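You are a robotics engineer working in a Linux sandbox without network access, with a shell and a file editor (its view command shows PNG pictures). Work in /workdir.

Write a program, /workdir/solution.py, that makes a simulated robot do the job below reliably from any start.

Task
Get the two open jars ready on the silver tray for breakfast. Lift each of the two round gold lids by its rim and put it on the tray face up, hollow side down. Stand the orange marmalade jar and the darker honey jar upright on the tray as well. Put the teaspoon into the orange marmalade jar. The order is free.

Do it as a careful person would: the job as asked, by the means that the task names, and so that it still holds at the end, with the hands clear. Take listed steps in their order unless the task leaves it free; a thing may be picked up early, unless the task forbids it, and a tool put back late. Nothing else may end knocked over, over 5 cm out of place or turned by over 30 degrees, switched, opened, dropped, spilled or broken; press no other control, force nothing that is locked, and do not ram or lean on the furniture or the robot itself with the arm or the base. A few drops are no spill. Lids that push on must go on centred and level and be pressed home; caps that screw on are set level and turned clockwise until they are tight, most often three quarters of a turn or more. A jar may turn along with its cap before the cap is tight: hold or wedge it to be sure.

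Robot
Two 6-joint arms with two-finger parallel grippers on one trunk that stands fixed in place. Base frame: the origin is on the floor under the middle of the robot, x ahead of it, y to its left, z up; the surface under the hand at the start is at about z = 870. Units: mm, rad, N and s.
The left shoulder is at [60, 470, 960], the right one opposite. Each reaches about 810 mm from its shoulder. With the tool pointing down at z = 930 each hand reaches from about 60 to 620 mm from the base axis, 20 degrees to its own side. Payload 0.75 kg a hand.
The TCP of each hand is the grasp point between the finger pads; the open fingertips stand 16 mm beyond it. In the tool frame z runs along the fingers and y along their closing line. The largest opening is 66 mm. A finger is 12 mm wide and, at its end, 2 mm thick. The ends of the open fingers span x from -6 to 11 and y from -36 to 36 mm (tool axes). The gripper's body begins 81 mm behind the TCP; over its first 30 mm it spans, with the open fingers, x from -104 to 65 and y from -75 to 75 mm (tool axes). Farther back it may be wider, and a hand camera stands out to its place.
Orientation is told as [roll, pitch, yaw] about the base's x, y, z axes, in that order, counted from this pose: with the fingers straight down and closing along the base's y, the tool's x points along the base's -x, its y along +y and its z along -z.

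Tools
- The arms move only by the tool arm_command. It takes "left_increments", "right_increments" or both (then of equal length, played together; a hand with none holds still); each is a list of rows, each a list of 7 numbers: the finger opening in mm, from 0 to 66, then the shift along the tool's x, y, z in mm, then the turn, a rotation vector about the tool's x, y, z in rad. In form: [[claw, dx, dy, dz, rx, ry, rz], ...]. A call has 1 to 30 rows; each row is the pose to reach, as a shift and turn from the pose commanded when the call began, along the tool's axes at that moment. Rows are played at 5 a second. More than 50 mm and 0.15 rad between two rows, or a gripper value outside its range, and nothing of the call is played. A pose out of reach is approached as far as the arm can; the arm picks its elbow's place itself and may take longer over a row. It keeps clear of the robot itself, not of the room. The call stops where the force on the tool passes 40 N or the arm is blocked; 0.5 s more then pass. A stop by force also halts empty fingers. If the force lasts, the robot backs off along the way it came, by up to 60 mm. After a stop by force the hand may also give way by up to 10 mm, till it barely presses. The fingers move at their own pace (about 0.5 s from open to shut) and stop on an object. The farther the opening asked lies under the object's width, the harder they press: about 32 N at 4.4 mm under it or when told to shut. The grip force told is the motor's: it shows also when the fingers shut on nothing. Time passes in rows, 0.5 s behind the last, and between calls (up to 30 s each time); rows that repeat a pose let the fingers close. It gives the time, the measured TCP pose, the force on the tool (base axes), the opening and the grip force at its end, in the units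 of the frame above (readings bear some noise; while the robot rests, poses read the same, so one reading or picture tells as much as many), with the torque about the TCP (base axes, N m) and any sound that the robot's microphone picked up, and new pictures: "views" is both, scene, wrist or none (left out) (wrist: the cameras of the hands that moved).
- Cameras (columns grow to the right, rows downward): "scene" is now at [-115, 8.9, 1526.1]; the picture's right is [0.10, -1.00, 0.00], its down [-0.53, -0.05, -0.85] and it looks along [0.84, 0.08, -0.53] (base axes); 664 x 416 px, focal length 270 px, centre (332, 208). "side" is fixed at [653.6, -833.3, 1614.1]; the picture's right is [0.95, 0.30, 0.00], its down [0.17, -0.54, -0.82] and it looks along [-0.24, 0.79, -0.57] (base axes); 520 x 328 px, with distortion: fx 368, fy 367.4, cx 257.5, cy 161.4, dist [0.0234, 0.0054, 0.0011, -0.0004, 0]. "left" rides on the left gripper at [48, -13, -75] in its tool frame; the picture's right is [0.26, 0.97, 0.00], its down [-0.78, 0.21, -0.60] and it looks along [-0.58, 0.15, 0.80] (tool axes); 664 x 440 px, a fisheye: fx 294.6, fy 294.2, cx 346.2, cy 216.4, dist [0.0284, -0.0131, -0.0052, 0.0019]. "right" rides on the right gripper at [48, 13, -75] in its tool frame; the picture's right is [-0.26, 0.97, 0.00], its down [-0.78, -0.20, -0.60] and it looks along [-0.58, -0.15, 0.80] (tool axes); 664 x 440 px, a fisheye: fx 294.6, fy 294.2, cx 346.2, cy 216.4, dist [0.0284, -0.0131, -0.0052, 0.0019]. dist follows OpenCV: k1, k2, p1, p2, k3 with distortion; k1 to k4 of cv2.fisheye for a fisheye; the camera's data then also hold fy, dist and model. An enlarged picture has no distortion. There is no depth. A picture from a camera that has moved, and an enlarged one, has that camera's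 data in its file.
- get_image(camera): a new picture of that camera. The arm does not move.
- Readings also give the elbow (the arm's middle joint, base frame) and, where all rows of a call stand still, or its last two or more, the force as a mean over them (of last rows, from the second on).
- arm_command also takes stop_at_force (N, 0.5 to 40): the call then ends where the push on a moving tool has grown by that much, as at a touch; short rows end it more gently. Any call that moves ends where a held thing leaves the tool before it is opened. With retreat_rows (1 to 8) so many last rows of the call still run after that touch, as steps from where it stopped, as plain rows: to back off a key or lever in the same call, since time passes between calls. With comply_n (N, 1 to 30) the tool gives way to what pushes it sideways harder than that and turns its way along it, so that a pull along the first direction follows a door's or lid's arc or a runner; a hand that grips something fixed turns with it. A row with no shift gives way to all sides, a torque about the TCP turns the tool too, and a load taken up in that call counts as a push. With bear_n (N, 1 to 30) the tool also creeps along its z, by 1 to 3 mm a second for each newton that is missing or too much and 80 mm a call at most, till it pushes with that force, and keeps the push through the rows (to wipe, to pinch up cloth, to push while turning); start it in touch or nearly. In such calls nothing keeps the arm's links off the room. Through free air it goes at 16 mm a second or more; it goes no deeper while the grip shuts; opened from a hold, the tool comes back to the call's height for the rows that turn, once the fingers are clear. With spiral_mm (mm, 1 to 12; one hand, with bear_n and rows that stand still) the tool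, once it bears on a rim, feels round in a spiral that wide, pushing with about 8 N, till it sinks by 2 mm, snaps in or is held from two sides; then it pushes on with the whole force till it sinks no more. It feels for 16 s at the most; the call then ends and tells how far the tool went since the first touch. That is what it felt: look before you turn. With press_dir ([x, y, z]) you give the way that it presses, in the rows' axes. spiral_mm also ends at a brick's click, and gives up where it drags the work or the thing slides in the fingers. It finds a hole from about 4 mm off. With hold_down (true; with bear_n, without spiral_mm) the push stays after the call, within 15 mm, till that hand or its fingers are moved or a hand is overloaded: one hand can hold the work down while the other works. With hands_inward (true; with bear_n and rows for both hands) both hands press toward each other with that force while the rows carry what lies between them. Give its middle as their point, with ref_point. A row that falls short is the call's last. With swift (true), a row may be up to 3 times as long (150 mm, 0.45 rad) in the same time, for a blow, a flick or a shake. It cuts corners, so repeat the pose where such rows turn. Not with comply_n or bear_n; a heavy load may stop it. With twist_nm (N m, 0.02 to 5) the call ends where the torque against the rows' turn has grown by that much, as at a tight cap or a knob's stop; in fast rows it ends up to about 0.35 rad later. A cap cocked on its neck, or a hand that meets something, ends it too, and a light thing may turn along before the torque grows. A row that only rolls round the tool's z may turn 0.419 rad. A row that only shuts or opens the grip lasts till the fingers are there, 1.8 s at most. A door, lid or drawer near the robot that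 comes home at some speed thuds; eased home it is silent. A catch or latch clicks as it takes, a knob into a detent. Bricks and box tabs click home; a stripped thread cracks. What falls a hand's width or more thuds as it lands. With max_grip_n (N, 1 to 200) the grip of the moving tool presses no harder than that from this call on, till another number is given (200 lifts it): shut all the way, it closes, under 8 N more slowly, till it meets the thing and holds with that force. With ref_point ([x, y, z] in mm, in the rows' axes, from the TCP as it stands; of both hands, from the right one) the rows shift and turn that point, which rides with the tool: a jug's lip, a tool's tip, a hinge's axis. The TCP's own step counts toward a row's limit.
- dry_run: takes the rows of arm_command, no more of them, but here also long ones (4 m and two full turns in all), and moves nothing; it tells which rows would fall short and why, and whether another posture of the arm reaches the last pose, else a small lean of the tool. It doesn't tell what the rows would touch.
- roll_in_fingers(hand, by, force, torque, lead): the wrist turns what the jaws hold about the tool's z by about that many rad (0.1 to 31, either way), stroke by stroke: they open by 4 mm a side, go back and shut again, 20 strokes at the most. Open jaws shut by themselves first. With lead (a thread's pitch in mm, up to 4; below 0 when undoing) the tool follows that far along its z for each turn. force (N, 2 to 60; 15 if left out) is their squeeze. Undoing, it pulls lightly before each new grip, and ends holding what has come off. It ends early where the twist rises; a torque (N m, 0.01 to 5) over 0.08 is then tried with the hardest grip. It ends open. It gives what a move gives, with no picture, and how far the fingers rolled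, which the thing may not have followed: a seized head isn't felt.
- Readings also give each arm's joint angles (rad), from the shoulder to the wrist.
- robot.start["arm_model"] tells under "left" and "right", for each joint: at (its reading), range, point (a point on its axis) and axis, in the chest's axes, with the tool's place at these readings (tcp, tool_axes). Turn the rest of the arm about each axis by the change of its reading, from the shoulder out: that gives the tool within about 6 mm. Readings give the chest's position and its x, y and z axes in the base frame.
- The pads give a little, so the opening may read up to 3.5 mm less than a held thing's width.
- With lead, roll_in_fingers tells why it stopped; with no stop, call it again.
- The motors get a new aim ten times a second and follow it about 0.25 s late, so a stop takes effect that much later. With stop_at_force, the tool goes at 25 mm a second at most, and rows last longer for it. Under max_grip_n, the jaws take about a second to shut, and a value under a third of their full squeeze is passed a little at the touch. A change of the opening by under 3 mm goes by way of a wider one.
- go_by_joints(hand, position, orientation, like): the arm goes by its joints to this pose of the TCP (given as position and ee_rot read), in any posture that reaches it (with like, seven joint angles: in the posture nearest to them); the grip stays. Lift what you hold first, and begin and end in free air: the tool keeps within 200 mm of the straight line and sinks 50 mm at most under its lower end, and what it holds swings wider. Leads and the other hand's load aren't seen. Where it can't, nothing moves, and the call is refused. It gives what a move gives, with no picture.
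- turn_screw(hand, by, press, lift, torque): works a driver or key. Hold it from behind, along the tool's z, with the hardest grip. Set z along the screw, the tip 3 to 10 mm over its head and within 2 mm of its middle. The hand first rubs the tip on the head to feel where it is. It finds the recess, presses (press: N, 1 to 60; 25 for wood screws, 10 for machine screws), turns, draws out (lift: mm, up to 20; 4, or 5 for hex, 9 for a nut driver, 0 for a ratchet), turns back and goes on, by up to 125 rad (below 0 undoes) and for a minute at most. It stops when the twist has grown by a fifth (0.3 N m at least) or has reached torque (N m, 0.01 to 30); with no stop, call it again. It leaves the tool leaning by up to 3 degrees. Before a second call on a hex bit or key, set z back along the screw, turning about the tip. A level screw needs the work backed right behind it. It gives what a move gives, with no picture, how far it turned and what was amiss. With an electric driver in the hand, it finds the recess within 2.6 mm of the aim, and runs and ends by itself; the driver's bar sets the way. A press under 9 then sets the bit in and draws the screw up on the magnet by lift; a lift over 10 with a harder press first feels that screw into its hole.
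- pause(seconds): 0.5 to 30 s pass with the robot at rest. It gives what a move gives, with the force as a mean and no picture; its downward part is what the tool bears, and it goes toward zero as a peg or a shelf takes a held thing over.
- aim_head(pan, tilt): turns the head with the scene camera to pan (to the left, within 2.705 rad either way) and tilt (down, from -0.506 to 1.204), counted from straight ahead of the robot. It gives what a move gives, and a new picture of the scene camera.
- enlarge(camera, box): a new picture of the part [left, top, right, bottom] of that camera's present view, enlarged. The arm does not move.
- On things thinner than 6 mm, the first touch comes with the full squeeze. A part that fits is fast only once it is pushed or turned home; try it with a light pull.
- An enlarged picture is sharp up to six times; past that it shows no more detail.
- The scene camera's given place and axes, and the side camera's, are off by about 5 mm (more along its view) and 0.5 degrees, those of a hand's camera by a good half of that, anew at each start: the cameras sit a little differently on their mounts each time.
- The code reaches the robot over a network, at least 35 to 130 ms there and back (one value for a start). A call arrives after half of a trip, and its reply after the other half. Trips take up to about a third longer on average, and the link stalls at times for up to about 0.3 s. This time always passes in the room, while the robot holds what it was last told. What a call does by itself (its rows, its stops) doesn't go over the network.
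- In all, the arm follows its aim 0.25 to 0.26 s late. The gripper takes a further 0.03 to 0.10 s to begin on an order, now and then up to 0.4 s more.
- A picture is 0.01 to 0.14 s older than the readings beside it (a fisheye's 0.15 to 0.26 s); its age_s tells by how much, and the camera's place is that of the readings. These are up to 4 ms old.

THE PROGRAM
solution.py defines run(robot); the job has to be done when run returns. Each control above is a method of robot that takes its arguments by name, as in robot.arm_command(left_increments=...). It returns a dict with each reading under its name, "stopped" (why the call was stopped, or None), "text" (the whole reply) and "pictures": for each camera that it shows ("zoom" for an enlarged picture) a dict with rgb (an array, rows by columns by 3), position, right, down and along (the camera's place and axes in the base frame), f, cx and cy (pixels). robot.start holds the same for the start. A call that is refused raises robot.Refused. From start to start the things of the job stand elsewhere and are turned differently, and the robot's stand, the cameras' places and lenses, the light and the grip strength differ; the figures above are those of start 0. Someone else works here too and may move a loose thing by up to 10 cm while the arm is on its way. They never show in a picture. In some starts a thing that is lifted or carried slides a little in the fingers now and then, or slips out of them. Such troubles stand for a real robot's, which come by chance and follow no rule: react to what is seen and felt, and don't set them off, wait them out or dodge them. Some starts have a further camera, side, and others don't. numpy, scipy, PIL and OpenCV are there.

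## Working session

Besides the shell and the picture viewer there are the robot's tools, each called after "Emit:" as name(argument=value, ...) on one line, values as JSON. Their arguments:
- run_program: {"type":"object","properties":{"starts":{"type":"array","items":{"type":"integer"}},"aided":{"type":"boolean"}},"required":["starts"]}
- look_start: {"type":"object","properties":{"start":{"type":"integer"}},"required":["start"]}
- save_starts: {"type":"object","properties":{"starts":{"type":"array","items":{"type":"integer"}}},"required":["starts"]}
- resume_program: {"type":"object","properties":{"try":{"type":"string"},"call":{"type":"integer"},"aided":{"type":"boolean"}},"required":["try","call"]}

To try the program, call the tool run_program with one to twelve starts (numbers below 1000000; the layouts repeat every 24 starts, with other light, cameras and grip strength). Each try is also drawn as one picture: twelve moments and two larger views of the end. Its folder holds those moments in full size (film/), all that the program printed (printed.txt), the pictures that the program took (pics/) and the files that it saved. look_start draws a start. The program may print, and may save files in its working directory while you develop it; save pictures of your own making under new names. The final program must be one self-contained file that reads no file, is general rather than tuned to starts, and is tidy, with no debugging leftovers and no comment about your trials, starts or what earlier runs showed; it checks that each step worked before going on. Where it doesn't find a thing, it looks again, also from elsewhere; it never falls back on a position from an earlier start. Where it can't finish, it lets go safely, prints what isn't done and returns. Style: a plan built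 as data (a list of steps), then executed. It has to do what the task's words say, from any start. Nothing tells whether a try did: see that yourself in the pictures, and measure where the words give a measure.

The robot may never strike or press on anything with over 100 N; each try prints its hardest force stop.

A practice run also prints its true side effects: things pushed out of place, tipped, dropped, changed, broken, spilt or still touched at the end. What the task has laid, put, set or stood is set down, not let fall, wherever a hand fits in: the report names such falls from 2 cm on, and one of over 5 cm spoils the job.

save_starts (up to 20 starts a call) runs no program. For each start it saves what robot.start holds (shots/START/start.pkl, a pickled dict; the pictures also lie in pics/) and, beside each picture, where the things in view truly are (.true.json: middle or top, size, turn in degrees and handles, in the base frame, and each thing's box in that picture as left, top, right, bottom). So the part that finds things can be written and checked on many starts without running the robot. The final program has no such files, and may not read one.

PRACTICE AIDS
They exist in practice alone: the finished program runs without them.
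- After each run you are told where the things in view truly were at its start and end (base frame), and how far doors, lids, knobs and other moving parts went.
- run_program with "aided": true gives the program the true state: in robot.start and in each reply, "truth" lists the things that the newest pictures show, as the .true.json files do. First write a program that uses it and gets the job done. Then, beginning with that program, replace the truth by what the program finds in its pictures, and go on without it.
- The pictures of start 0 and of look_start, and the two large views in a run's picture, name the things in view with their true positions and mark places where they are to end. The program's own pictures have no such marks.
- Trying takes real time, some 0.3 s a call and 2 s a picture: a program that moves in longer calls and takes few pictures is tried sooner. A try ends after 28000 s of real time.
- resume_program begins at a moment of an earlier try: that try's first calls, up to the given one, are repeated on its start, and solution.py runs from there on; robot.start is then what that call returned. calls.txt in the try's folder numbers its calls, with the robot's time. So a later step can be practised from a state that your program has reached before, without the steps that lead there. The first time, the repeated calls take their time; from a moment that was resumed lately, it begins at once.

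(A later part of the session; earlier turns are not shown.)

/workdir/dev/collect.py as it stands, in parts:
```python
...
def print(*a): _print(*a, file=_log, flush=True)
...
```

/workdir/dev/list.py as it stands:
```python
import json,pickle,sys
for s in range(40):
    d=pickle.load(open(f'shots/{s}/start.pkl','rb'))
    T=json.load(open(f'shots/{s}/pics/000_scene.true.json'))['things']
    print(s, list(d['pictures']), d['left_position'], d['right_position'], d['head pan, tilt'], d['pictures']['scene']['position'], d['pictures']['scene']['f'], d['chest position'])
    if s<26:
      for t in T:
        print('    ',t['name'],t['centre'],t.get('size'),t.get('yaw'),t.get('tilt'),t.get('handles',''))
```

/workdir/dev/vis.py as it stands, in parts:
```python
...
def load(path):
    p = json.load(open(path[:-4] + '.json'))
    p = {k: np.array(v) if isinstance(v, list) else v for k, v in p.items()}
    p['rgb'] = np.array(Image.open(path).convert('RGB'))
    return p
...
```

```bash
cd /workdir && cat dev/common.py dev/lay.py dev/ev5.py dev/ev6.py dev/sh.py; ls shots/0 shots/0/pics; cat shots/0/pics/*scene.true.json | head -c 2500; ls runs; tail -50 runs/015_start0/log.txt
```

```text
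import sys,pickle,glob,os,time
DEBUG=[]
for f in sorted(glob.glob('/workdir/src/[a-z]_*.py')): exec(compile(open(f).read(),f,'exec'))
from PIL import Image
np.set_printoptions(precision=1,suppress=True,linewidth=200)
def draw(v,items,box=None,K=1,gain=1.2,base=None):
    im=np.clip(v.rgb*gain,0,255).astype(np.uint8) if base is None else np.repeat((base*200).astype(np.uint8)[...,None],3,2)
    im=cv2.resize(im,None,fx=K,fy=K,interpolation=cv2.INTER_CUBIC)
    for pts,col in items:
        for u in (v.pixels(pts)+.5)*K-.5:
            if np.all(np.abs(u)<5000): cv2.circle(im,(int(u[0]*16),int(u[1]*16)),12,col,-1,cv2.LINE_AA,4)
    if box is not None:
        im=np.pad(im,((600,600),(600,600),(0,0)))[600+int(box[1]*K):600+int(box[1]*K)+int(box[3]*K),600+int(box[0]*K):600+int(box[0]*K)+int(box[2]*K)]
    return im
def sheet(ims,cols,path='/workdir/dev/m.png'):
    h=max(i.shape[0] for i in ims);w=max(i.shape[1] for i in ims)
    W=np.zeros((h*((len(ims)+cols-1)//cols),w*cols,3),np.uint8)
    for k,i in enumerate(ims): W[h*(k//cols):h*(k//cols)+i.shape[0],w*(k%cols):w*(k%cols)+i.shape[1]]=i
    Image.fromarray(W).save(path)
def calib(pic,pose,width=66):
    v=View(pic); v.pose=pose.holding(v.pose); I=upright([0,0,0]); F=finger_mask(v); o=finger_outline(width)
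    p,sc=seek(v,F,o,I,grid(([1,0,0],10,1),([0,1,0],10,1),([0,0,1],9,3)),2)
    f=fit(v,F,o,p,I,v.pose.at,[3,3,3,.005,.005,.005],5)
    return f.pose.holding(v.pose),f
import json,glob
def layout(s):
    T={}
    for f in sorted(glob.glob(f'/workdir/shots/{s}/pics/*.true.json')):
        for t in json.load(open(f))['things']:
            if 'size' not in t: continue
            n=t['name']
            if n=='lid': n='lid%d'%(t['size'][0]>60.5)
            T[n]=t
    return T
exec(open('dev/common.py').read())
def report(tag,sc,truth):
    out=[]
    for n,tn in ((TRAY,'baking tray'),(MARMALADE_JAR,'orange marmalade jar'),('honey jar','honey jar'),('first lid','lid'),('second lid','lid'),(SPOON,'teaspoon')):
        if n not in sc: out.append(n[:3]+' MISSING'); continue
        c=[t for t in truth if t['name']==tn]
        if not c: out.append(n[:3]+' ?'); continue
        t=min(c,key=lambda t:apart(np.array(t['centre']),sc[n].at)); e=(sc[n].at-t['centre'])[:2]
        a=wrap(heading(sc[n].axes[:,0])-np.radians(t['yaw']))
        if n==TRAY: a=wrap(2*a)/2
        out.append('%s %3d %3d'%(n[:3],*e)+(' %4.1f'%np.degrees(a) if n in (TRAY,SPOON) else ''))
    print(tag,' | '.join(out),'cup',sc['cup'].at[:2].round() if 'cup' in sc else None,*DEBUG); DEBUG.clear()
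def overlay(v,sc):
    it=[(KINDS[n].shape.outline(p,v.pose.at)[0][::3],(0,255,0)) for n,p in sc.items() if n in KINDS]
    if TRAY in sc: it.append((sc[TRAY].place(TRAY_PATTERN[0][:66]),(0,255,255)))
    if SPOON in sc: it.append((sc[SPOON].place(SPOON_PATTERN[0][SPOON_PATTERN[1]<0][::2]),(255,0,0)))
    return it
if __name__=='__main__':
  ims=[]
  for run in sorted(glob.glob('runs/00[67]_*')):
    D=pickle.load(open(run+'/data.pkl','rb'))
    v=View(D[0]['pics']['scene']); t0=time.time()
    sc=search(v,{},(*TO_MOVE,SPOON)); report(run[5:]+' %.1fs'%(time.time()-t0),sc,D[0]['truth'])
    ims.append(draw(v,overlay(v,sc),(170,70,330,220),1.5))
  sheet(ims,4)
exec(open('dev/common.py').read()); exec(open('dev/lay.py').read())
def scene_of(s):
    T={**layout(s+24),**layout(s)} if s<16 else layout(s)
    P=lambda t:upright([*t['centre'][:2],TABLE],np.radians(t['yaw']))
    sc={TRAY:P(T['baking tray']),SPOON:P(T['teaspoon']),MARMALADE_JAR:P(T['orange marmalade jar']),'honey jar':P(T['honey jar']),'first lid':P(T['lid1']),'second lid':P(T['lid0'])}
    sc['cup']=upright([850,sc[TRAY].at[1]+55,TABLE]); return sc
def picture(sc,plan,s):
    im=np.full((300,480,3),255,np.uint8); y0=sc[TRAY].at[1]; px=lambda p:(int(240-(p[1]-y0)/3),int(310-p[0]/3))
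    cv2.polylines(im,[np.array([px(sc[TRAY].place([a*195,b*135,0])) for a,b in((1,1),(1,-1),(-1,-1),(-1,1))])],True,(0,0,0))
    col={MARMALADE_JAR:(255,128,0),'honey jar':(120,0,0),'cup':(255,0,0)}
    for n in KINDS:
        if n in sc: cv2.circle(im,px(sc[n].at),int(KINDS[n].shape.radius/3),col.get(n,(190,170,0)),1)
    cv2.line(im,px(sc[SPOON].place([-70,0,0])),px(sc[SPOON].place([70,0,0])),(0,0,0)); cv2.circle(im,px(sc[SPOON].place([45,0,0])),5,(0,0,0))
    for k,st in enumerate(plan):
        if st.spot is not None: cv2.circle(im,px(st.spot),int(KINDS[st.name].shape.radius/3),col.get(st.name,(190,170,0)),-1)
    for k,st in enumerate(plan):
        p=st.spot if st.spot is not None else sc[SPOON].at
        cv2.putText(im,'%d%s%d%s%s'%(k,st.hand[0].upper(),round(np.degrees(st.pitch)),'*' if st.skew else '','d' if st.draw else ''),(px(p)[0]-18,px(p)[1]-12),0,.4,(0,0,255),1)
    im=im[20:240,80:400].copy(); cv2.putText(im,str(s),(5,20),0,.6,(0,0,0),2); return im
def costs_of(sc,plan):
    now=dict(sc); cs=[]
    for st in plan:
        if st.spot is None: cs.append('dip %.1f'%best_dip(now)[0]); continue
        cs.append('%s %.1f+%.1f m%d'%(st.name[:3],taking_cost(st,now),placing_costs(st,now,st.spot[None])[0],tray_margin(now[TRAY],st.spot)-KINDS[st.name].shape.radius)); now[st.name]=upright(st.spot)
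    return ' | '.join(cs)
if __name__=='__main__':
  ims=[]
  for s in [int(a) for a in sys.argv[1:]] or range(24):
    sc=scene_of(s); t0=time.time(); plan=make_plan(sc,(*TO_MOVE,SPOON))
    print(s,'%.1fs'%(time.time()-t0),len(plan),costs_of(sc,plan)); ims.append(picture(sc,plan,s))
  sheet(ims,4)
import sys,glob,numpy as np
from PIL import Image
run=sys.argv[1]; run=run if '/' in run else sorted(glob.glob('/workdir/runs/'+run+'*'))[-1]
cols=int(sys.argv[2]); K=float(sys.argv[3])
ims=[Image.open('%s/v%03d.jpg'%(run,int(a))) for a in sys.argv[4:]]
w,h=int(664*K),int(440*K)
W=Image.new('RGB',(w*cols,h*((len(ims)+cols-1)//cols)))
for k,i in enumerate(ims):
    f=min(w/i.width,h/i.height); W.paste(i.resize((int(i.width*f),int(i.height*f)),Image.LANCZOS),(w*(k%cols),h*(k//cols)))
W.save('/workdir/dev/m.png')
shots/0:
pics
start.pkl

shots/0/pics:
000_left.json
000_left.png
000_left.true.json
000_right.json
000_right.png
000_right.true.json
000_scene.json
000_scene.png
000_scene.true.json
000_side.json
000_side.png
000_side.true.json
{"time_s": 0.0, "things": [{"name": "lid", "centre": [470.0, 356.0, 877.0], "size": [61.0, 61.0, 14.0], "yaw": -180.0, "tilt": 0, "foot_top_z": [870.0, 884.0], "box": [231, 268, 251, 285]}, {"name": "baking tray", "centre": [560.0, 96.0, 879.0], "size": [390.0, 270.0, 18.0], "yaw": -90.0, "tilt": 0, "foot_top_z": [870.0, 888.0], "box": [258, 233, 385, 297]}, {"name": "lid", "centre": [470.0, -164.0, 877.0], "size": [60.0, 59.0, 14.0], "yaw": -180.0, "tilt": 0, "foot_top_z": [870.0, 884.0], "box": [396, 280, 416, 298]}, {"name": "honey jar", "centre": [660.0, -283.0, 918.0], "size": [70.0, 70.0, 96.0], "yaw": -17.0, "tilt": 0, "foot_top_z": [870.0, 966.0], "box": [422, 226, 446, 258]}, {"name": "orange marmalade jar", "centre": [702.0, 359.0, 921.0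], "size": [72.0, 72.0, 103.0], "yaw": 30.0, "tilt": 0, "foot_top_z": [870.0, 973.0], "box": [252, 224, 272, 238]}, {"name": "teaspoon", "centre": [361.0, 286.0, 877.0], "size": [140.0, 29.0, 14.0], "yaw": -111.0, "tilt": 0, "foot_top_z": [870.0, 884.0], "handles": [[368.0, 304.0, 877.0]], "box": [232, 298, 271, 317]}, {"name": "hob power key", "centre": [399.0, -775.0, 874.0], "handles": [[399.0, -775.0, 876.0]], "moves": "slides", "axis": [0.0, 0.0, -1.0], "now": -0.0, "shut_open": [0.0, 2.0], "box": [636, 326, 645, 332]}]}003_start0
004_start0
005_start10
006_start1
006_start2
007_start12
007_start20
007_start39
007_start4
007_start47
007_start6
008_start0
009_start0
010_start0
010_start1
010_start2
011_start0
012_start0
013_start0
014_start0
015_start0
 78   125   back err [ 0.3 -0.2 -0.1] deg [ 0.1  0.  -0.1] w 66.3 F [ 8.3  0.6 -6.7] q [-0.56, 0.49, 1.44, -0.0, 0.82, 0.1]
 80   127   look left true [539.0, 168.0] foot [874.0, 888.0] tilt 0 yaw 167.0
 83   134 STEP marmalade jar left 45 0.0 [604.  98. 870.]
 85   140   station err [-0.2  0.8  0.7] deg [-0.1 -0.   0. ] w 66.3 F [-14.8  -1.7  -2.6] q [-0.16, 0.21, 1.59, 0.0, 0.56, -0.0]
 86   140  sight marmalade jar sup 0.91 vis 0.85 cov 0.79 at [696.1 359.  859.4] moved [-15.6  -6.  -10.6] tilt [ 1.8 -2.3] mount 0.97 true [702.0, 359.0] foot [870.0, 973.0] tilt 0 yaw 30.0
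 87   141   station err [0.6 1.1 1.1] deg [-0.1 -0.3 -0. ] w 66.3 F [18.9  0.2  1.2] q [-0.18, 0.2, 1.63, 0.0, 0.55, 0.06]
 88   141  sight marmalade jar sup 0.83 vis 1.00 cov 0.79 at [696.5 358.6 859.3] moved [ 0.4 -0.5 -0.2] tilt [ 0.9 -2.5] mount 0.97 true [702.0, 359.0] foot [870.0, 973.0] tilt 0 yaw 30.0
 89   143   station err [-0.1 -0.3  1.1] deg [ 0.  -0.1 -0.1] w 66.3 F [-15.7   1.    0.1] q [-0.18, 0.36, 1.5, 0.0, 0.51, 0.06]
 90   143  sight marmalade jar sup 0.78 vis 0.91 cov 0.78 at [698.8 357.6 861.3] moved [ 2.3 -0.9  2. ] tilt [ 1.2 -2.4] mount 0.97 true [702.0, 359.0] foot [870.0, 973.0] tilt 0 yaw 30.0
 91   145   station err [-0.5  0.5  0.1] deg [ 0.2 -0.  -0. ] w 66.3 F [-19.2  -0.1  -3.6] q [-0.18, 0.45, 1.39, -0.0, 0.54, 0.06]
 92   145  sight marmalade jar sup 0.66 vis 0.84 cov 0.78 at [700.2 358.1 862.2] moved [1.4 0.4 0.8] tilt [ 1.5 -2.4] mount 0.97 true [702.0, 359.0] foot [870.0, 973.0] tilt 0 yaw 30.0
 93   148   grasp err [-1.1  0.7  0.5] deg [-0.1 -0.1 -0.1] w 66.3 F [-21.4  -0.6  -1.9] q [-0.18, 0.59, 1.21, 0.0, 0.58, 0.06]
 95   150   gripped err [-1.1  0.6  0.8] deg [-0.1 -0.1 -0.3] w 59.1 F [ 7.1 -0.2  1.3] q [-0.18, 0.59, 1.21, 0.01, 0.58, 0.06]
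 96   152   lifted err [ 6.7 -0.7  0.5] deg [ 0.1 -0.3 -0.3] w 53.5 F [-11.4  -0.1 -13. ] q [-0.18, 0.59, 1.09, 0.0, 0.7, 0.06]
 97   152   look lifted true [708.0, 357.0] foot [900.0, 1003.0] tilt 0 yaw 31.0
 98   159   carried err [ 0.4  0.6 -0.5] deg [-0.2 -0.1  0.2] w 53.5 F [-25.8   0.9  -9. ] q [-0.62, 0.6, 1.07, 0.0, 0.71, 0.06]
 99   159   look carried true [596.0, 85.0] foot [899.0, 1002.0] tilt 1 yaw 6.0
100   161   lowered err [2.8 0.8 2.9] deg [ 0.  -0.3  0.2] w 53.5 F [13.8  0.5 -0.6] q [-0.62, 0.6, 1.14, -0.0, 0.64, 0.06]
101   163   down err [3.8 0.7 6. ] deg [ 0.1 -1.4 -0. ] w 53.3 F [15.1 -1.  12. ] q [-0.62, 0.6, 1.17, -0.0, 0.59, 0.06]
103   164   look down true [596.0, 86.0] foot [874.0, 977.0] tilt 0 yaw 6.0
104   165   open err [3.6 0.3 7.4] deg [ 0.2 -1.2 -0. ] w 66.1 F [ 0.5 -0.7 -0.7] q [-0.62, 0.6, 1.16, -0.0, 0.6, 0.06]
105   168   back err [-0.   0.3 -0.2] deg [ 0.3 -0.2  0.1] w 66.1 F [23.1  0.2  1.6] q [-0.62, 0.47, 1.31, -0.0, 0.6, 0.06]
107   169   look left true [596.0, 86.0] foot [874.0, 977.0] tilt 0 yaw 6.0
110   176 STEP teaspoon left 8 0.0 None
114   186  spoon 0.77 [354.5 294.5 864. ] moved [-10.   5.  -6.] yaw -114.0 true [361.0, 286.0] foot [870.0, 884.0] tilt 0 yaw -111.0
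116   188  spoon 0.64 [354.5 286.5 862. ] moved [ 0. -8. -2.] yaw -113.2 true [361.0, 286.0] foot [870.0, 884.0] tilt 0 yaw -111.0
117   190   spoon over err [ 0.1  0.  14.3] deg [ 0.4 -0.1 -0.4] w 26.1 F [1.9 1.2 6.7] q [-0.33, 0.1, 2.03, 0.16, 1.0, 1.58]
118   190   look spoon over true [361.0, 286.0] foot [870.0, 884.0] tilt 0 yaw -111.0
119   192   spoon down err [0.9 1.  8.6] deg [-0.  -0.3  0.1] w 26.6 F [ 2.8  0.7 15.6] q [-0.32, 0.12, 2.04, 0.17, 0.98, 1.57]
120   192   look spoon down true [361.0, 286.0] foot [870.0, 884.0] tilt 0 yaw -111.0
121   193   spoon gripped err [0.4 0.9 8.1] deg [-0.  -0.3  0.3] w 8.2 F [-1.7  0.4 13.4] q [-0.32, 0.11, 2.05, 0.17, 0.98, 1.57]
122   193   look spoon gripped true [361.0, 286.0] foot [869.0, 886.0] tilt 3 yaw -110.0
123   195   spoon lifted err [ 0.6  1.1 37. ] deg [0.1 0.1 0.2] w 8.2 F [-0.4 -0.2 -9.4] q [-0.33, 0.07, 1.99, 0.17, 1.08, 1.56]
124   195   look spoon lifted true [360.0, 286.0] foot [898.0, 915.0] tilt 4 yaw -110.0
127   204   look spoon turned true [389.0, 342.0] foot [1048.0, 1191.0] tilt 87 yaw -116.0
128   209   over jar err [0.1 0.8 0.6] deg [ 0.2 -0.   0.1] w 8.2 F [-20.1   1.2  -5.9] q [-0.57, 0.41, 1.28, -0.0, 0.13, 2.97]
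129   209  sight marmalade jar sup 0.33 vis 0.81 cov 0.29 at [593.6  94.6 869.9] moved [-10.4  -3.4  -0.1] tilt [1.5 1.1] mount 1.00 true [596.0, 86.0] foot [874.0, 977.0] tilt 0 yaw 6.0
129   209 Traceback (most recent call last):
  File "solution.py", line 1172, in run
    try: _run(_Spy(robot))
         ~~~~^^^^^^^^^^^^^
  File "solution.py", line 1092, in run
    (dip if step.name == SPOON else move)(hand, step, scene)
    ~~~~~~~~~~~~~~~~~~~~~~~~~~~~~~~~~~~~~^^^^^^^^^^^^^^^^^^^
  File "solution.py", line 1058, in dip
    jar = hand.sight(MARMALADE_JAR, jar, 27)
  File "solution.py", line 948, in sight
    raise Trouble(f"the {self.hand} hand does not see the {name} where it was")
<run_path>.Trouble: the left hand does not see the marmalade jar where it was
```

```bash
cd /workdir && python dev/sh.py 015 3 0.75 114 116 118 120 122 124 127 129 107; head -60 runs/015_start0/log.txt | cut -c1-220
```

```text
  5     9 scene cup [862. 152.] mar [712. 365.][10.  6.] hon [ 658. -279.][-2.  4.] fir [473. 360.][3. 4.] sec [ 469. -161.][-1.  3.] tra [556.  98.][-4.  2.] tea [364. 290.][4. 4.] 0.94 /0.77 0.62 /0.82 0.49 /0.95 0.94 
  5     9 STEP second lid right 35 0.0 [524.  18. 870.]
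  7    21   station err [-0.2 -0.2 -0.7] deg [ 0.1 -0.2 -0.2] w 66.4 F [-8.3 -1.1  1.8] q [0.65, 0.09, 1.93, 0.0, 0.51, 0.0]
  8    21  sight second lid sup 1.00 vis 1.00 cov 0.94 at [ 471.4 -167.3  867.2] moved [ 2.2 -6.4 -2.8] tilt [ 0.7 -0.2] mount 1.00 true [470.0, -164.0] foot [870.0, 884.0] tilt 0 yaw -180.0
  9    23   station err [-0.9 -0.4 -1.9] deg [-0.2  0.1  0.2] w 66.4 F [-14.6   0.7   1.4] q [0.63, 0.22, 1.91, -0.0, 0.42, -0.0]
 10    23  sight second lid sup 0.95 vis 1.00 cov 0.99 at [ 472.  -167.6  867.5] moved [ 0.6 -0.3  0.3] tilt [ 1.2 -0.5] mount 1.00 true [470.0, -164.0] foot [870.0, 884.0] tilt 0 yaw -180.0
 11    24   station err [-1.3  0.6 -1.6] deg [-0.  0. -0.] w 66.4 F [-14.1  -0.2   1.4] q [0.63, 0.26, 1.9, 0.0, 0.39, 0.02]
 12    24  sight second lid sup 0.93 vis 1.00 cov 1.00 at [ 472.6 -167.7  868.2] moved [ 0.6 -0.1  0.6] tilt [ 1.  -0.5] mount 1.00 true [470.0, -164.0] foot [870.0, 884.0] tilt 0 yaw -180.0
 13    26   grasp err [-0.6 -0.4  0.9] deg [-0.  -0.1 -0.3] w 66.4 F [-15.3  -0.1   3.5] q [0.63, 0.31, 1.88, 0.0, 0.36, 0.02]
 15    28   gripped err [ 0.  -0.6  1. ] deg [-0.  -0.2 -0.2] w 58.2 F [7.8 0.3 0.7] q [0.63, 0.31, 1.88, 0.0, 0.35, 0.02]
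 16    30   lifted err [-1.1 -0.1 -1.2] deg [ 0.   0.3 -0.2] w 58.2 F [-1.2  0.2 -9.8] q [0.63, 0.25, 1.83, 0.0, 0.47, 0.02]
 17    30   look lifted true [470.0, -165.0] foot [905.0, 919.0] tilt 1 yaw 180.0
 18    35   carried err [-0.4 -0.2 -0. ] deg [-0.1  0.1  0.1] w 58.2 F [-29.   -0.3  -3.9] q [0.8, 0.79, 0.91, 0.0, 0.85, 0.01]
 19    35   look carried true [525.0, 14.0] foot [905.0, 919.0] tilt 0 yaw -171.0
 20    37   lowered err [-0.3 -0.2  0.9] deg [-0.1 -0.   0.1] w 58.2 F [ 7.8 -0.   5.5] q [0.8, 0.81, 0.95, -0.0, 0.79, 0.01]
 21    38   down err [0.4 0.3 1. ] deg [-0.1 -0.5  0.1] w 58.2 F [-3.3  1.   6.7] q [0.8, 0.81, 0.98, -0.0, 0.75, 0.01]
 23    39   look down true [525.0, 14.0] foot [874.0, 888.0] tilt 0 yaw -171.0
 24    41   open err [-0.1 -0.2  0.6] deg [-0.  -0.4  0. ] w 65.9 F [-11.4   0.8  -3.3] q [0.8, 0.81, 0.98, -0.0, 0.75, 0.01]
 25    43   back err [-1.7 -0.4 -0.7] deg [0.  0.4 0.1] w 65.9 F [ 5.3  1.  -6.1] q [0.8, 0.77, 1.0, -0.0, 0.79, 0.01]
 27    44   look left true [526.0, 15.0] foot [874.0, 888.0] tilt 0 yaw -170.0
 30    53 STEP honey jar right 65 0.0 [604. -14. 870.]
 32    60   station err [-1.3 -0.2 -1.1] deg [-0.1  0.2 -0.2] w 65.9 F [-13.3   0.   -0.3] q [0.31, 0.07, 2.03, 0.0, -0.08, 0.0]
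 33    60  sight honey jar sup 0.79 vis 0.66 cov 0.37 at [ 659.8 -293.7  866. ] moved [  1.4 -14.3  -4. ] tilt [-0.5  0.6] mount 1.00 true [660.0, -283.0] foot [870.0, 966.0] tilt 0 yaw -17.0
 34    62   station err [-0.6 -0.3 -1.4] deg [-0.1  0.2  0.2] w 65.9 F [-14.1   0.7   2.1] q [0.29, 0.25, 1.91, -0.0, -0.16, -0.02]
 35    62  sight honey jar sup 0.65 vis 0.68 cov 0.31 at [ 662.9 -290.9  865.7] moved [ 3.1  2.8 -0.3] tilt [-1.4  0.4] mount 1.00 true [660.0, -283.0] foot [870.0, 966.0] tilt 0 yaw -17.0
 36    63   station err [ 0.2  0.  -0.9] deg [ 0.  -0.1 -0.1] w 65.9 F [-11.9  -1.5   2.8] q [0.29, 0.34, 1.83, 0.0, -0.19, -0.01]
 37    63  sight honey jar sup 0.80 vis 0.65 cov 0.19 at [ 661.6 -291.2  867. ] moved [-1.3 -0.3  1.4] tilt [0.9 0.5] mount 1.00 true [660.0, -283.0] foot [870.0, 966.0] tilt 0 yaw -17.0
 38    64   station err [ 0.5  0.6 -1.1] deg [0.1 0.2 0. ] w 65.9 F [-3.5  0.8 -9.2] q [0.29, 0.34, 1.79, 0.0, -0.1, -0.01]
 39    64  sight honey jar sup 0.77 vis 0.68 cov 0.30 at [ 660.6 -290.   866.7] moved [-1.   1.2 -0.4] tilt [1.  0.3] mount 1.00 true [660.0, -283.0] foot [870.0, 966.0] tilt 0 yaw -17.0
 40    67   grasp err [-1.1 -0.6 -0.7] deg [-0.2  0.3  0.2] w 65.9 F [-17.9   0.3  -0.3] q [0.29, 0.46, 1.66, -0.0, -0.09, -0.01]
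 42    70   gripped err [-0.4 -0.6  0.7] deg [-0.1 -0.   0.2] w 56.7 F [ 8.6  0.  -0.5] q [0.29, 0.46, 1.66, -0.0, -0.09, -0.01]
 43    72   lifted err [18.9 -0.7  0.3] deg [ 0.1 -0.1 -0.1] w 53.3 F [-12.6   0.4 -10.9] q [0.29, 0.46, 1.52, -0.0, 0.04, -0.0]
 44    72   look lifted true [677.0, -280.0] foot [902.0, 999.0] tilt 1 yaw -17.0
 45    78   carried err [ 0.6  0.7 -1.4] deg [ 0.   0.1 -0.1] w 52.1 F [-28.1  -2.3  -7. ] q [0.69, 0.7, 1.1, 0.0, 0.22, -0.0]
 46    78   look carried true [609.0, -12.0] foot [897.0, 993.0] tilt 0 yaw 1.0
 47    80   lowered err [5.4 0.9 4. ] deg [ 0.1 -0.4 -0.1] w 52.1 F [ 7.9  0.4 -3.6] q [0.69, 0.7, 1.17, 0.0, 0.15, -0.0]
 48    82   down err [2.5 1.3 7.1] deg [-0.2 -1.5  0.1] w 52.1 F [24.3 -0.9  4.8] q [0.69, 0.69, 1.21, 0.0, 0.09, -0.01]
 50    83   look down true [602.0, -16.0] foot [874.0, 970.0] tilt 0 yaw 1.0
 51    84   open err [2.4 1.7 7.2] deg [-0.4 -1.4  0.2] w 66.3 F [ 9.2 -0.6 -0.2] q [0.69, 0.69, 1.21, 0.0, 0.09, -0.01]
 52    87   back err [ 0.1 -1.3  2. ] deg [ 0.2 -0.7 -0.4] w 66.3 F [23.7  0.4 -1.2] q [0.69, 0.56, 1.38, 0.01, 0.08, 0.0]
 54    89   look left true [602.0, -16.0] foot [874.0, 970.0] tilt 0 yaw 1.0
 57    96 STEP first lid left 25 0.0 [540. 178. 870.]
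 59   102   station err [ 1.  -0.5 -0.9] deg [-0.2  0.1  0.1] w 65.8 F [-12.    0.9  -1.2] q [-0.26, -0.09, 2.08, 0.0, 0.72, -0.0]
 60   102  sight first lid sup 0.98 vis 1.00 cov 0.98 at [465.7 358.5 867.2] moved [-7.8 -1.9 -2.8] tilt [ 1.9 -1.8] mount 0.00 true [470.0, 356.0] foot [870.0, 884.0] tilt 0 yaw -180.0
 61   104   station err [-0.1  0.5 -1.2] deg [0.1 0.2 0.1] w 65.8 F [-1.3  0.4  4.6] q [-0.27, 0.03, 2.09, -0.0, 0.62, 0.07]
 62   104  sight first lid sup 0.93 vis 1.00 cov 0.97 at [467.  357.4 865.8] moved [ 1.3 -1.  -1.5] tilt [ 2.6 -2.4] mount 0.93 true [470.0, 356.0] foot [870.0, 884.0] tilt 0 yaw -180.0
 63   105   station err [-0.4 -0.  -0.4] deg [ 0.  -0.1 -0.1] w 65.8 F [-12.5   0.6   1.4] q [-0.27, 0.09, 2.08, 0.0, 0.59, 0.1]
 64   105  sight first lid sup 0.92 vis 1.00 cov 0.98 at [468.1 356.4 866.9] moved [ 1.1 -1.   1.1] tilt [ 2.6 -2.3] mount 0.97 true [470.0, 356.0] foot [870.0, 884.0] tilt 0 yaw -180.0
 65   107   grasp err [-0.3 -0.6 -0.2] deg [-0.1 -0.1 -0. ] w 65.8 F [-10.8   0.5   2.4] q [-0.27, 0.14, 2.06, 0.0, 0.54, 0.09]
 67   109   gripped err [-0.7 -1.  -0.4] deg [-0.2 -0.  -0.1] w 60.0 F [ 2.2 -1.9  0.1] q [-0.27, 0.14, 2.06, 0.0, 0.55, 0.09]
 68   111   lifted err [-0.7 -0.8 -1.6] deg [-0.   0.3 -0. ] w 60.0 F [ 0.4  1.5 -9.3] q [-0.28, 0.08, 2.01, -0.0, 0.67, 0.09]
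 69   111   look lifted true [469.0, 354.0] foot [905.0, 919.0] tilt 0 yaw 180.0
 70   116   carried err [-0.2  0.7 -0.1] deg [-0.   0.1  0.2] w 59.1 F [-18.    0.3  -1.3] q [-0.56, 0.48, 1.39, -0.0, 0.88, 0.09]
 71   116   look carried true [537.0, 169.0] foot [906.0, 921.0] tilt 1 yaw 167.0
 72   118   lowered err [0.2 0.6 0.8] deg [-0.1 -0.1  0.2] w 59.1 F [3.  1.1 5.5] q [-0.56, 0.51, 1.43, -0.0, 0.81, 0.09]
 74   121   down err [ 2.6  0.3 -1.3] deg [ 0.2 -0.9  0. ] w 59.1 F [-12.    0.1   6.5] q [-0.56, 0.53, 1.45, -0.0, 0.77, 0.1]
 76   122   look down true [539.0, 168.0] foot [874.0, 888.0] tilt 0 yaw 167.0
 77   124   open err [ 2.6  0.4 -0.2] deg [ 0.2 -0.7 -0.1] w 66.3 F [-10.4  -0.9  -3.9] q [-0.56, 0.53, 1.44, -0.0, 0.77, 0.1]
 78   125   back err [ 0.3 -0.2 -0.1] deg [ 0.1  0.  -0.1] w 66.3 F [ 8.3  0.6 -6.7] q [-0.56, 0.49, 1.44, -0.0, 0.82, 0.1]
 80   127   look left true [539.0, 168.0] foot [874.0, 888.0] tilt 0 yaw 167.0
```

View /workdir/dev/m.png

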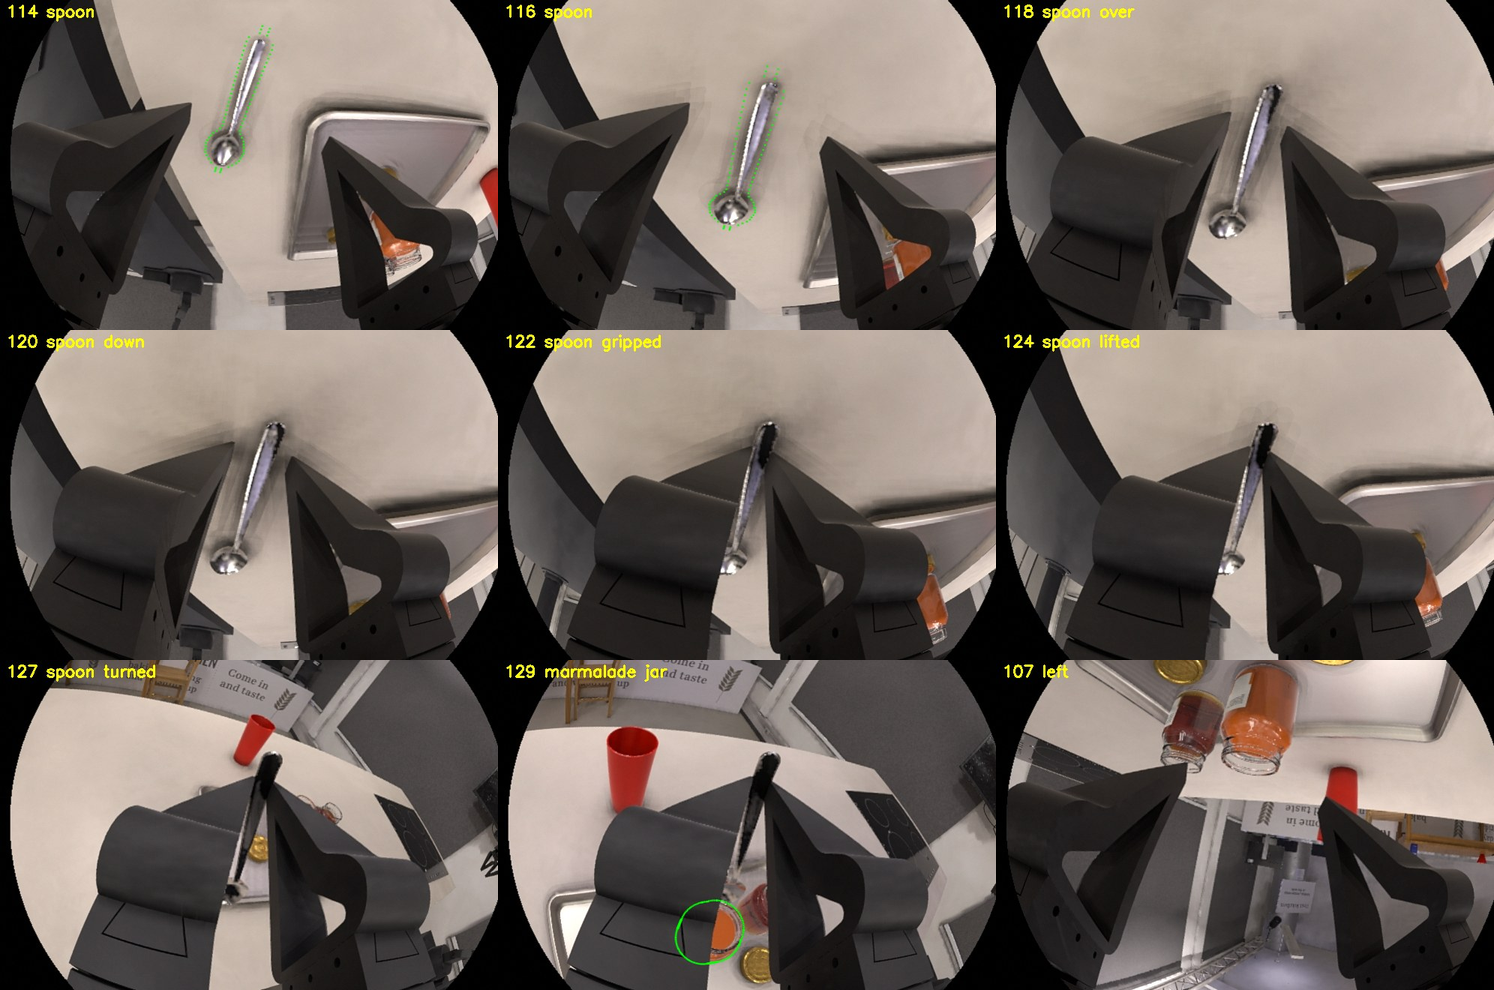

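```bash
cd /workdir && ls runs/007_start4 runs/007_start4/pics | head -60; for f in runs/007_start4/pics/*zoom.json; do cat $f | tr -d '\n ' | cut -c1-500; echo; done | head -4; cat runs/007_start4/pics/001_scene.json | tr -d '\n '; echo; cat runs/007_start4/calls.txt | head -20; python dev/list.py 2>/dev/null | head -50
```

```text
runs/007_start4:
calls.txt
data.pkl
film
film.png
log.txt
pics
printed.txt
solution.py

runs/007_start4/pics:
000_left.json
000_left.png
000_right.json
000_right.png
000_scene.json
000_scene.png
000_side.json
000_side.png
007_scene.json
007_scene.png
008_zoom.json
008_zoom.png
009_zoom.json
009_zoom.png
010_zoom.json
010_zoom.png
011_zoom.json
011_zoom.png
012_zoom.json
012_zoom.png
013_zoom.json
013_zoom.png
018_left.json
018_left.png
023_left.json
023_left.png
025_left.json
025_left.png
036_right.json
036_right.png
042_right.json
042_right.png
049_right.json
049_right.png
059_right.json
059_right.png
066_right.json
066_right.png
073_right.json
073_right.png
084_left.json
084_left.png
088_left.json
088_left.png
095_left.json
095_left.png
105_left.json
105_left.png
108_left.json
{"position":[-124.2,-7.6,1505.3],"right":[-0.091,-0.9959,0.0],"down":[-0.7142,0.0653,-0.6969],"along":[0.694,-0.0634,-0.7172],"f":2248.9,"cx":1026.6,"cy":141.3,"age_s":0.108}

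{"position":[-124.2,-7.6,1505.3],"right":[-0.091,-0.9959,0.0],"down":[-0.7142,0.0652,-0.6969],"along":[0.694,-0.0634,-0.7172],"f":1018.7,"cx":344.4,"cy":270.2,"age_s":0.135}


1 5.6 s arm_command
2 6.5 s arm_command
3 12.1 s arm_command
4 13.0 s arm_command
5 14.1 s aim_head
6 14.2 s enlarge
7 14.2 s enlarge
8 14.3 s enlarge
9 14.4 s enlarge
10 14.4 s enlarge
11 14.5 s enlarge
12 18.8 s arm_command
13 19.8 s arm_command
14 21.7 s arm_command
15 21.8 s get_image
16 23.1 s arm_command
17 24.1 s arm_command
18 25.1 s arm_command
19 25.1 s get_image
20 26.2 s arm_command
0 ['scene', 'right', 'left', 'side'] [299.8, 189.1, 1159.9] [300.9, -469.6, 1158.0] [0.096, 0.564] [-115.     8.9 1526.1] 269.6 [-0.2, 0.1, 960.0]
     lid [470.0, 356.0, 877.0] [61.0, 61.0, 14.0] -180.0 0 
     baking tray [560.0, 96.0, 879.0] [390.0, 270.0, 18.0] -90.0 0 
     lid [470.0, -164.0, 877.0] [60.0, 59.0, 14.0] -180.0 0 
     honey jar [660.0, -283.0, 918.0] [70.0, 70.0, 96.0] -17.0 0 
     orange marmalade jar [702.0, 359.0, 921.0] [72.0, 72.0, 103.0] 30.0 0 
     teaspoon [361.0, 286.0, 877.0] [140.0, 29.0, 14.0] -111.0 0 [[368.0, 304.0, 877.0]]
     hob power key [399.0, -775.0, 874.0] None None None [[399.0, -775.0, 876.0]]
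1 ['scene', 'right', 'left', 'side'] [263.0, 123.5, 1159.5] [273.7, -95.9, 1158.6] [0.038, 0.675] [-118.4    3.4 1516. ] 261.9 [0.0, 0.1, 960.0]
     lid [470.0, 274.0, 877.0] [61.0, 61.0, 14.0] -180.0 0 
     baking tray [560.0, 14.0, 879.0] [390.0, 270.0, 18.0] -90.0 0 
     lid [470.0, -246.0, 877.0] [60.0, 59.0, 14.0] -180.0 0 
     honey jar [619.0, -357.0, 918.0] [70.0, 70.0, 96.0] 115.0 0 
     orange marmalade jar [709.0, 302.0, 921.0] [72.0, 72.0, 103.0] -144.0 0 
     teaspoon [325.0, 20.0, 877.0] [140.0, 29.0, 14.0] -54.0 0 [[314.0, 36.0, 877.0]]
2 ['scene', 'right', 'left', 'side'] [300.6, 469.9, 1158.4] [263.5, -121.7, 1159.2] [0.056, 0.714] [-120.     4.9 1512.6] 253.9 [-0.0, -0.0, 959.8]
     lid [470.0, 164.0, 877.0] [61.0, 61.0, 14.0] 180.0 0 
     baking tray [596.0, -141.0, 879.0] [390.0, 270.0, 18.0] -3.0 0 
     lid [470.0, -356.0, 877.0] [60.0, 59.0, 14.0] 180.0 0 
     honey jar [666.0, -478.0, 918.0] [70.0, 70.0, 96.0] -40.0 0 
     orange marmalade jar [724.0, 230.0, 921.0] [72.0, 72.0, 103.0] -118.0 0 
     teaspoon [316.0, 86.0, 877.0] [140.0, 29.0, 14.0] 72.0 0 [[310.0, 67.0, 877.0]]
3 ['scene', 'right', 'left', 'side'] [300.2, 470.1, 1159.2] [316.9, -411.7, 1161.2] [-0.124, 0.878] [-128.6   -9.8 1499. ] 292.5 [-0.1, 0.2, 959.9]
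     lid [470.0, -39.0, 877.0] [61.0, 61.0, 14.0] -180.0 0 
     baking tray [560.0, -299.0, 879.0] [390.0, 270.0, 18.0] -90.0 0 
     lid [470.0, -559.0, 877.0] [60.0, 59.0, 14.0] -180.0 0 
     honey jar [740.0, -561.0, 918.0] [70.0, 70.0, 96.0] -34.0 0 
     orange marmalade jar [627.0, 76.0, 921.0] [72.0, 72.0, 103.0] 118.0 0 
     teaspoon [310.0, -279.0, 877.0] [140.0, 29.0, 14.0] 61.0 0 [[301.0, -296.0, 877.0]]
4 ['scene', 'right', 'left', 'side'] [275.5, 92.4, 1159.0] [269.3, -107.8, 1159.6] [-0.152, 0.744] [-122.2  -13.  1510.1] 286.5 [-0.1, -0.1, 959.9]
     lid [470.0, 200.0, 877.0] [61.0, 61.0, 14.0] -180.0 0 
     baking tray [560.0, -60.0, 879.0] [390.0, 270.0, 18.0] -90.0 0 
     lid [470.0, -320.0, 877.0] [60.0, 59.0, 14.0] -180.0 0 
     honey jar [639.0, -460.0, 918.0] [70.0, 70.0, 96.0] 69.0 0 
     orange marmalade jar [579.0, 256.0, 921.0] [72.0, 72.0, 103.0] -62.0 0 
     teaspoon [340.0, 93.0, 877.0] [140.0, 29.0, 14.0] -159.0 0 [[358.0, 100.0, 877.0]]
5 ['scene', 'right', 'left', 'side'] [276.9, 87.9, 1159.2] [261.4, -124.2, 1159.6] [0.161, 0.867] [-128.4   12.8 1499.9] 288.7 [0.1, 0.0, 960.0]
     lid [470.0, 205.0, 877.0] [61.0, 61.0, 14.0] 180.0 0 
     baking tray [560.0, -55.0, 879.0] [390.0, 270.0, 18.0] -90.0 0 
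     lid [470.0, -315.0, 877.0] [60.0, 59.0, 14.0] 180.0 0 
     honey jar [584.0, -445.0, 918.0] [70.0, 70.0, 96.0] 123.0 0 
     orange marmalade jar [624.0, 350.0, 921.0] [72.0, 72.0, 103.0] -155.0 0 
     teaspoon [327.0, -49.0, 877.0] [140.0, 29.0, 14.0] 44.0 0 [[313.0, -63.0, 877.0]]
6 ['scene', 'right', 'left', 'side'] [279.6, 79.7, 1159.0] [259.5, -129.6, 1159.8] [0.031, 0.918] [-130.4    2.5 1495.9] 290.5 [0.1, -0.0, 960.0]
     lid [470.0, 142.0, 877.0] [61.0, 61.0, 14.0] 180.0 0 
     baking tray [584.0, -129.0, 879.0] [390.0, 270.0, 18.0] 91.0 0 
     lid [470.0, -378.0, 877.0] [60.0, 59.0, 14.0] 180.0 0 
     honey jar [557.0, -466.0, 918.0] [70.0, 70.0, 96.0] 18.0 0 
     orange marmalade jar [615.0, 244.0, 921.0] [72.0, 72.0, 103.0] 155.0 0 
     teaspoon [340.0, 38.0, 877.0] [140.0, 29.0, 14.0] 170.0 0 [[359.0, 35.0, 877.0]]cat: runs/007_start4/pics/001_scene.json: No such file or directory
```

```bash
cd /workdir && python - <<'E'
from PIL import Image
import json,glob
for f in sorted(glob.glob('runs/007_start4/pics/0[01]*_zoom.png'))+['runs/007_start4/pics/007_scene.png']:
    d=json.load(open(f[:-3]+'json')); print(f,Image.open(f).size,d['f'],d['cx'],d['cy'],d['along'])
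E
grep -n "enlarge" -B6 -A3 runs/007_start4/solution.py | tail -40
```

```text
runs/007_start4/pics/008_zoom.png (664, 416) 2248.9 1026.6 141.3 [0.694, -0.0634, -0.7172]
runs/007_start4/pics/009_zoom.png (664, 416) 1018.7 344.4 270.2 [0.694, -0.0634, -0.7172]
runs/007_start4/pics/010_zoom.png (664, 416) 2337.1 -340.9 228.4 [0.694, -0.0634, -0.7172]
runs/007_start4/pics/011_zoom.png (664, 416) 2708.9 -717.5 671.3 [0.694, -0.0634, -0.7172]
runs/007_start4/pics/012_zoom.png (664, 416) 2408.2 1218.7 422.3 [0.694, -0.0634, -0.7172]
runs/007_start4/pics/013_zoom.png (664, 416) 2002.6 705.9 -82.1 [0.694, -0.0634, -0.7172]
runs/007_start4/pics/007_scene.png (664, 416) 286.5 332.0 208.0 [0.694, -0.0634, -0.7172]
268-def park(hand):
269-    s = 1 if hand == 'left' else -1
270-    return Pose(SHOULDER[hand] + 260 * level(s * 0.5) + 200 * UP, tool_axes(s * 0.5, 0.0))
271-def zoom(robot, p, X, rad):
272-    u, v = vis.proj(p, X); h = p['f'] * rad / np.linalg.norm(np.array(X) - p['position'])
273-    H, W = p['rgb'].shape[:2]
274:    return robot.enlarge(camera='scene', box=[int(max(0, u - h)), int(max(0, v - h*.63)), int(min(W, u + h)), int(min(H, v + h*.63))])
275-def run(robot):
276-    arms = {h: Arm(robot, h) for h in HANDS}
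277-    def rec(tag, a, r, goal=None):
```

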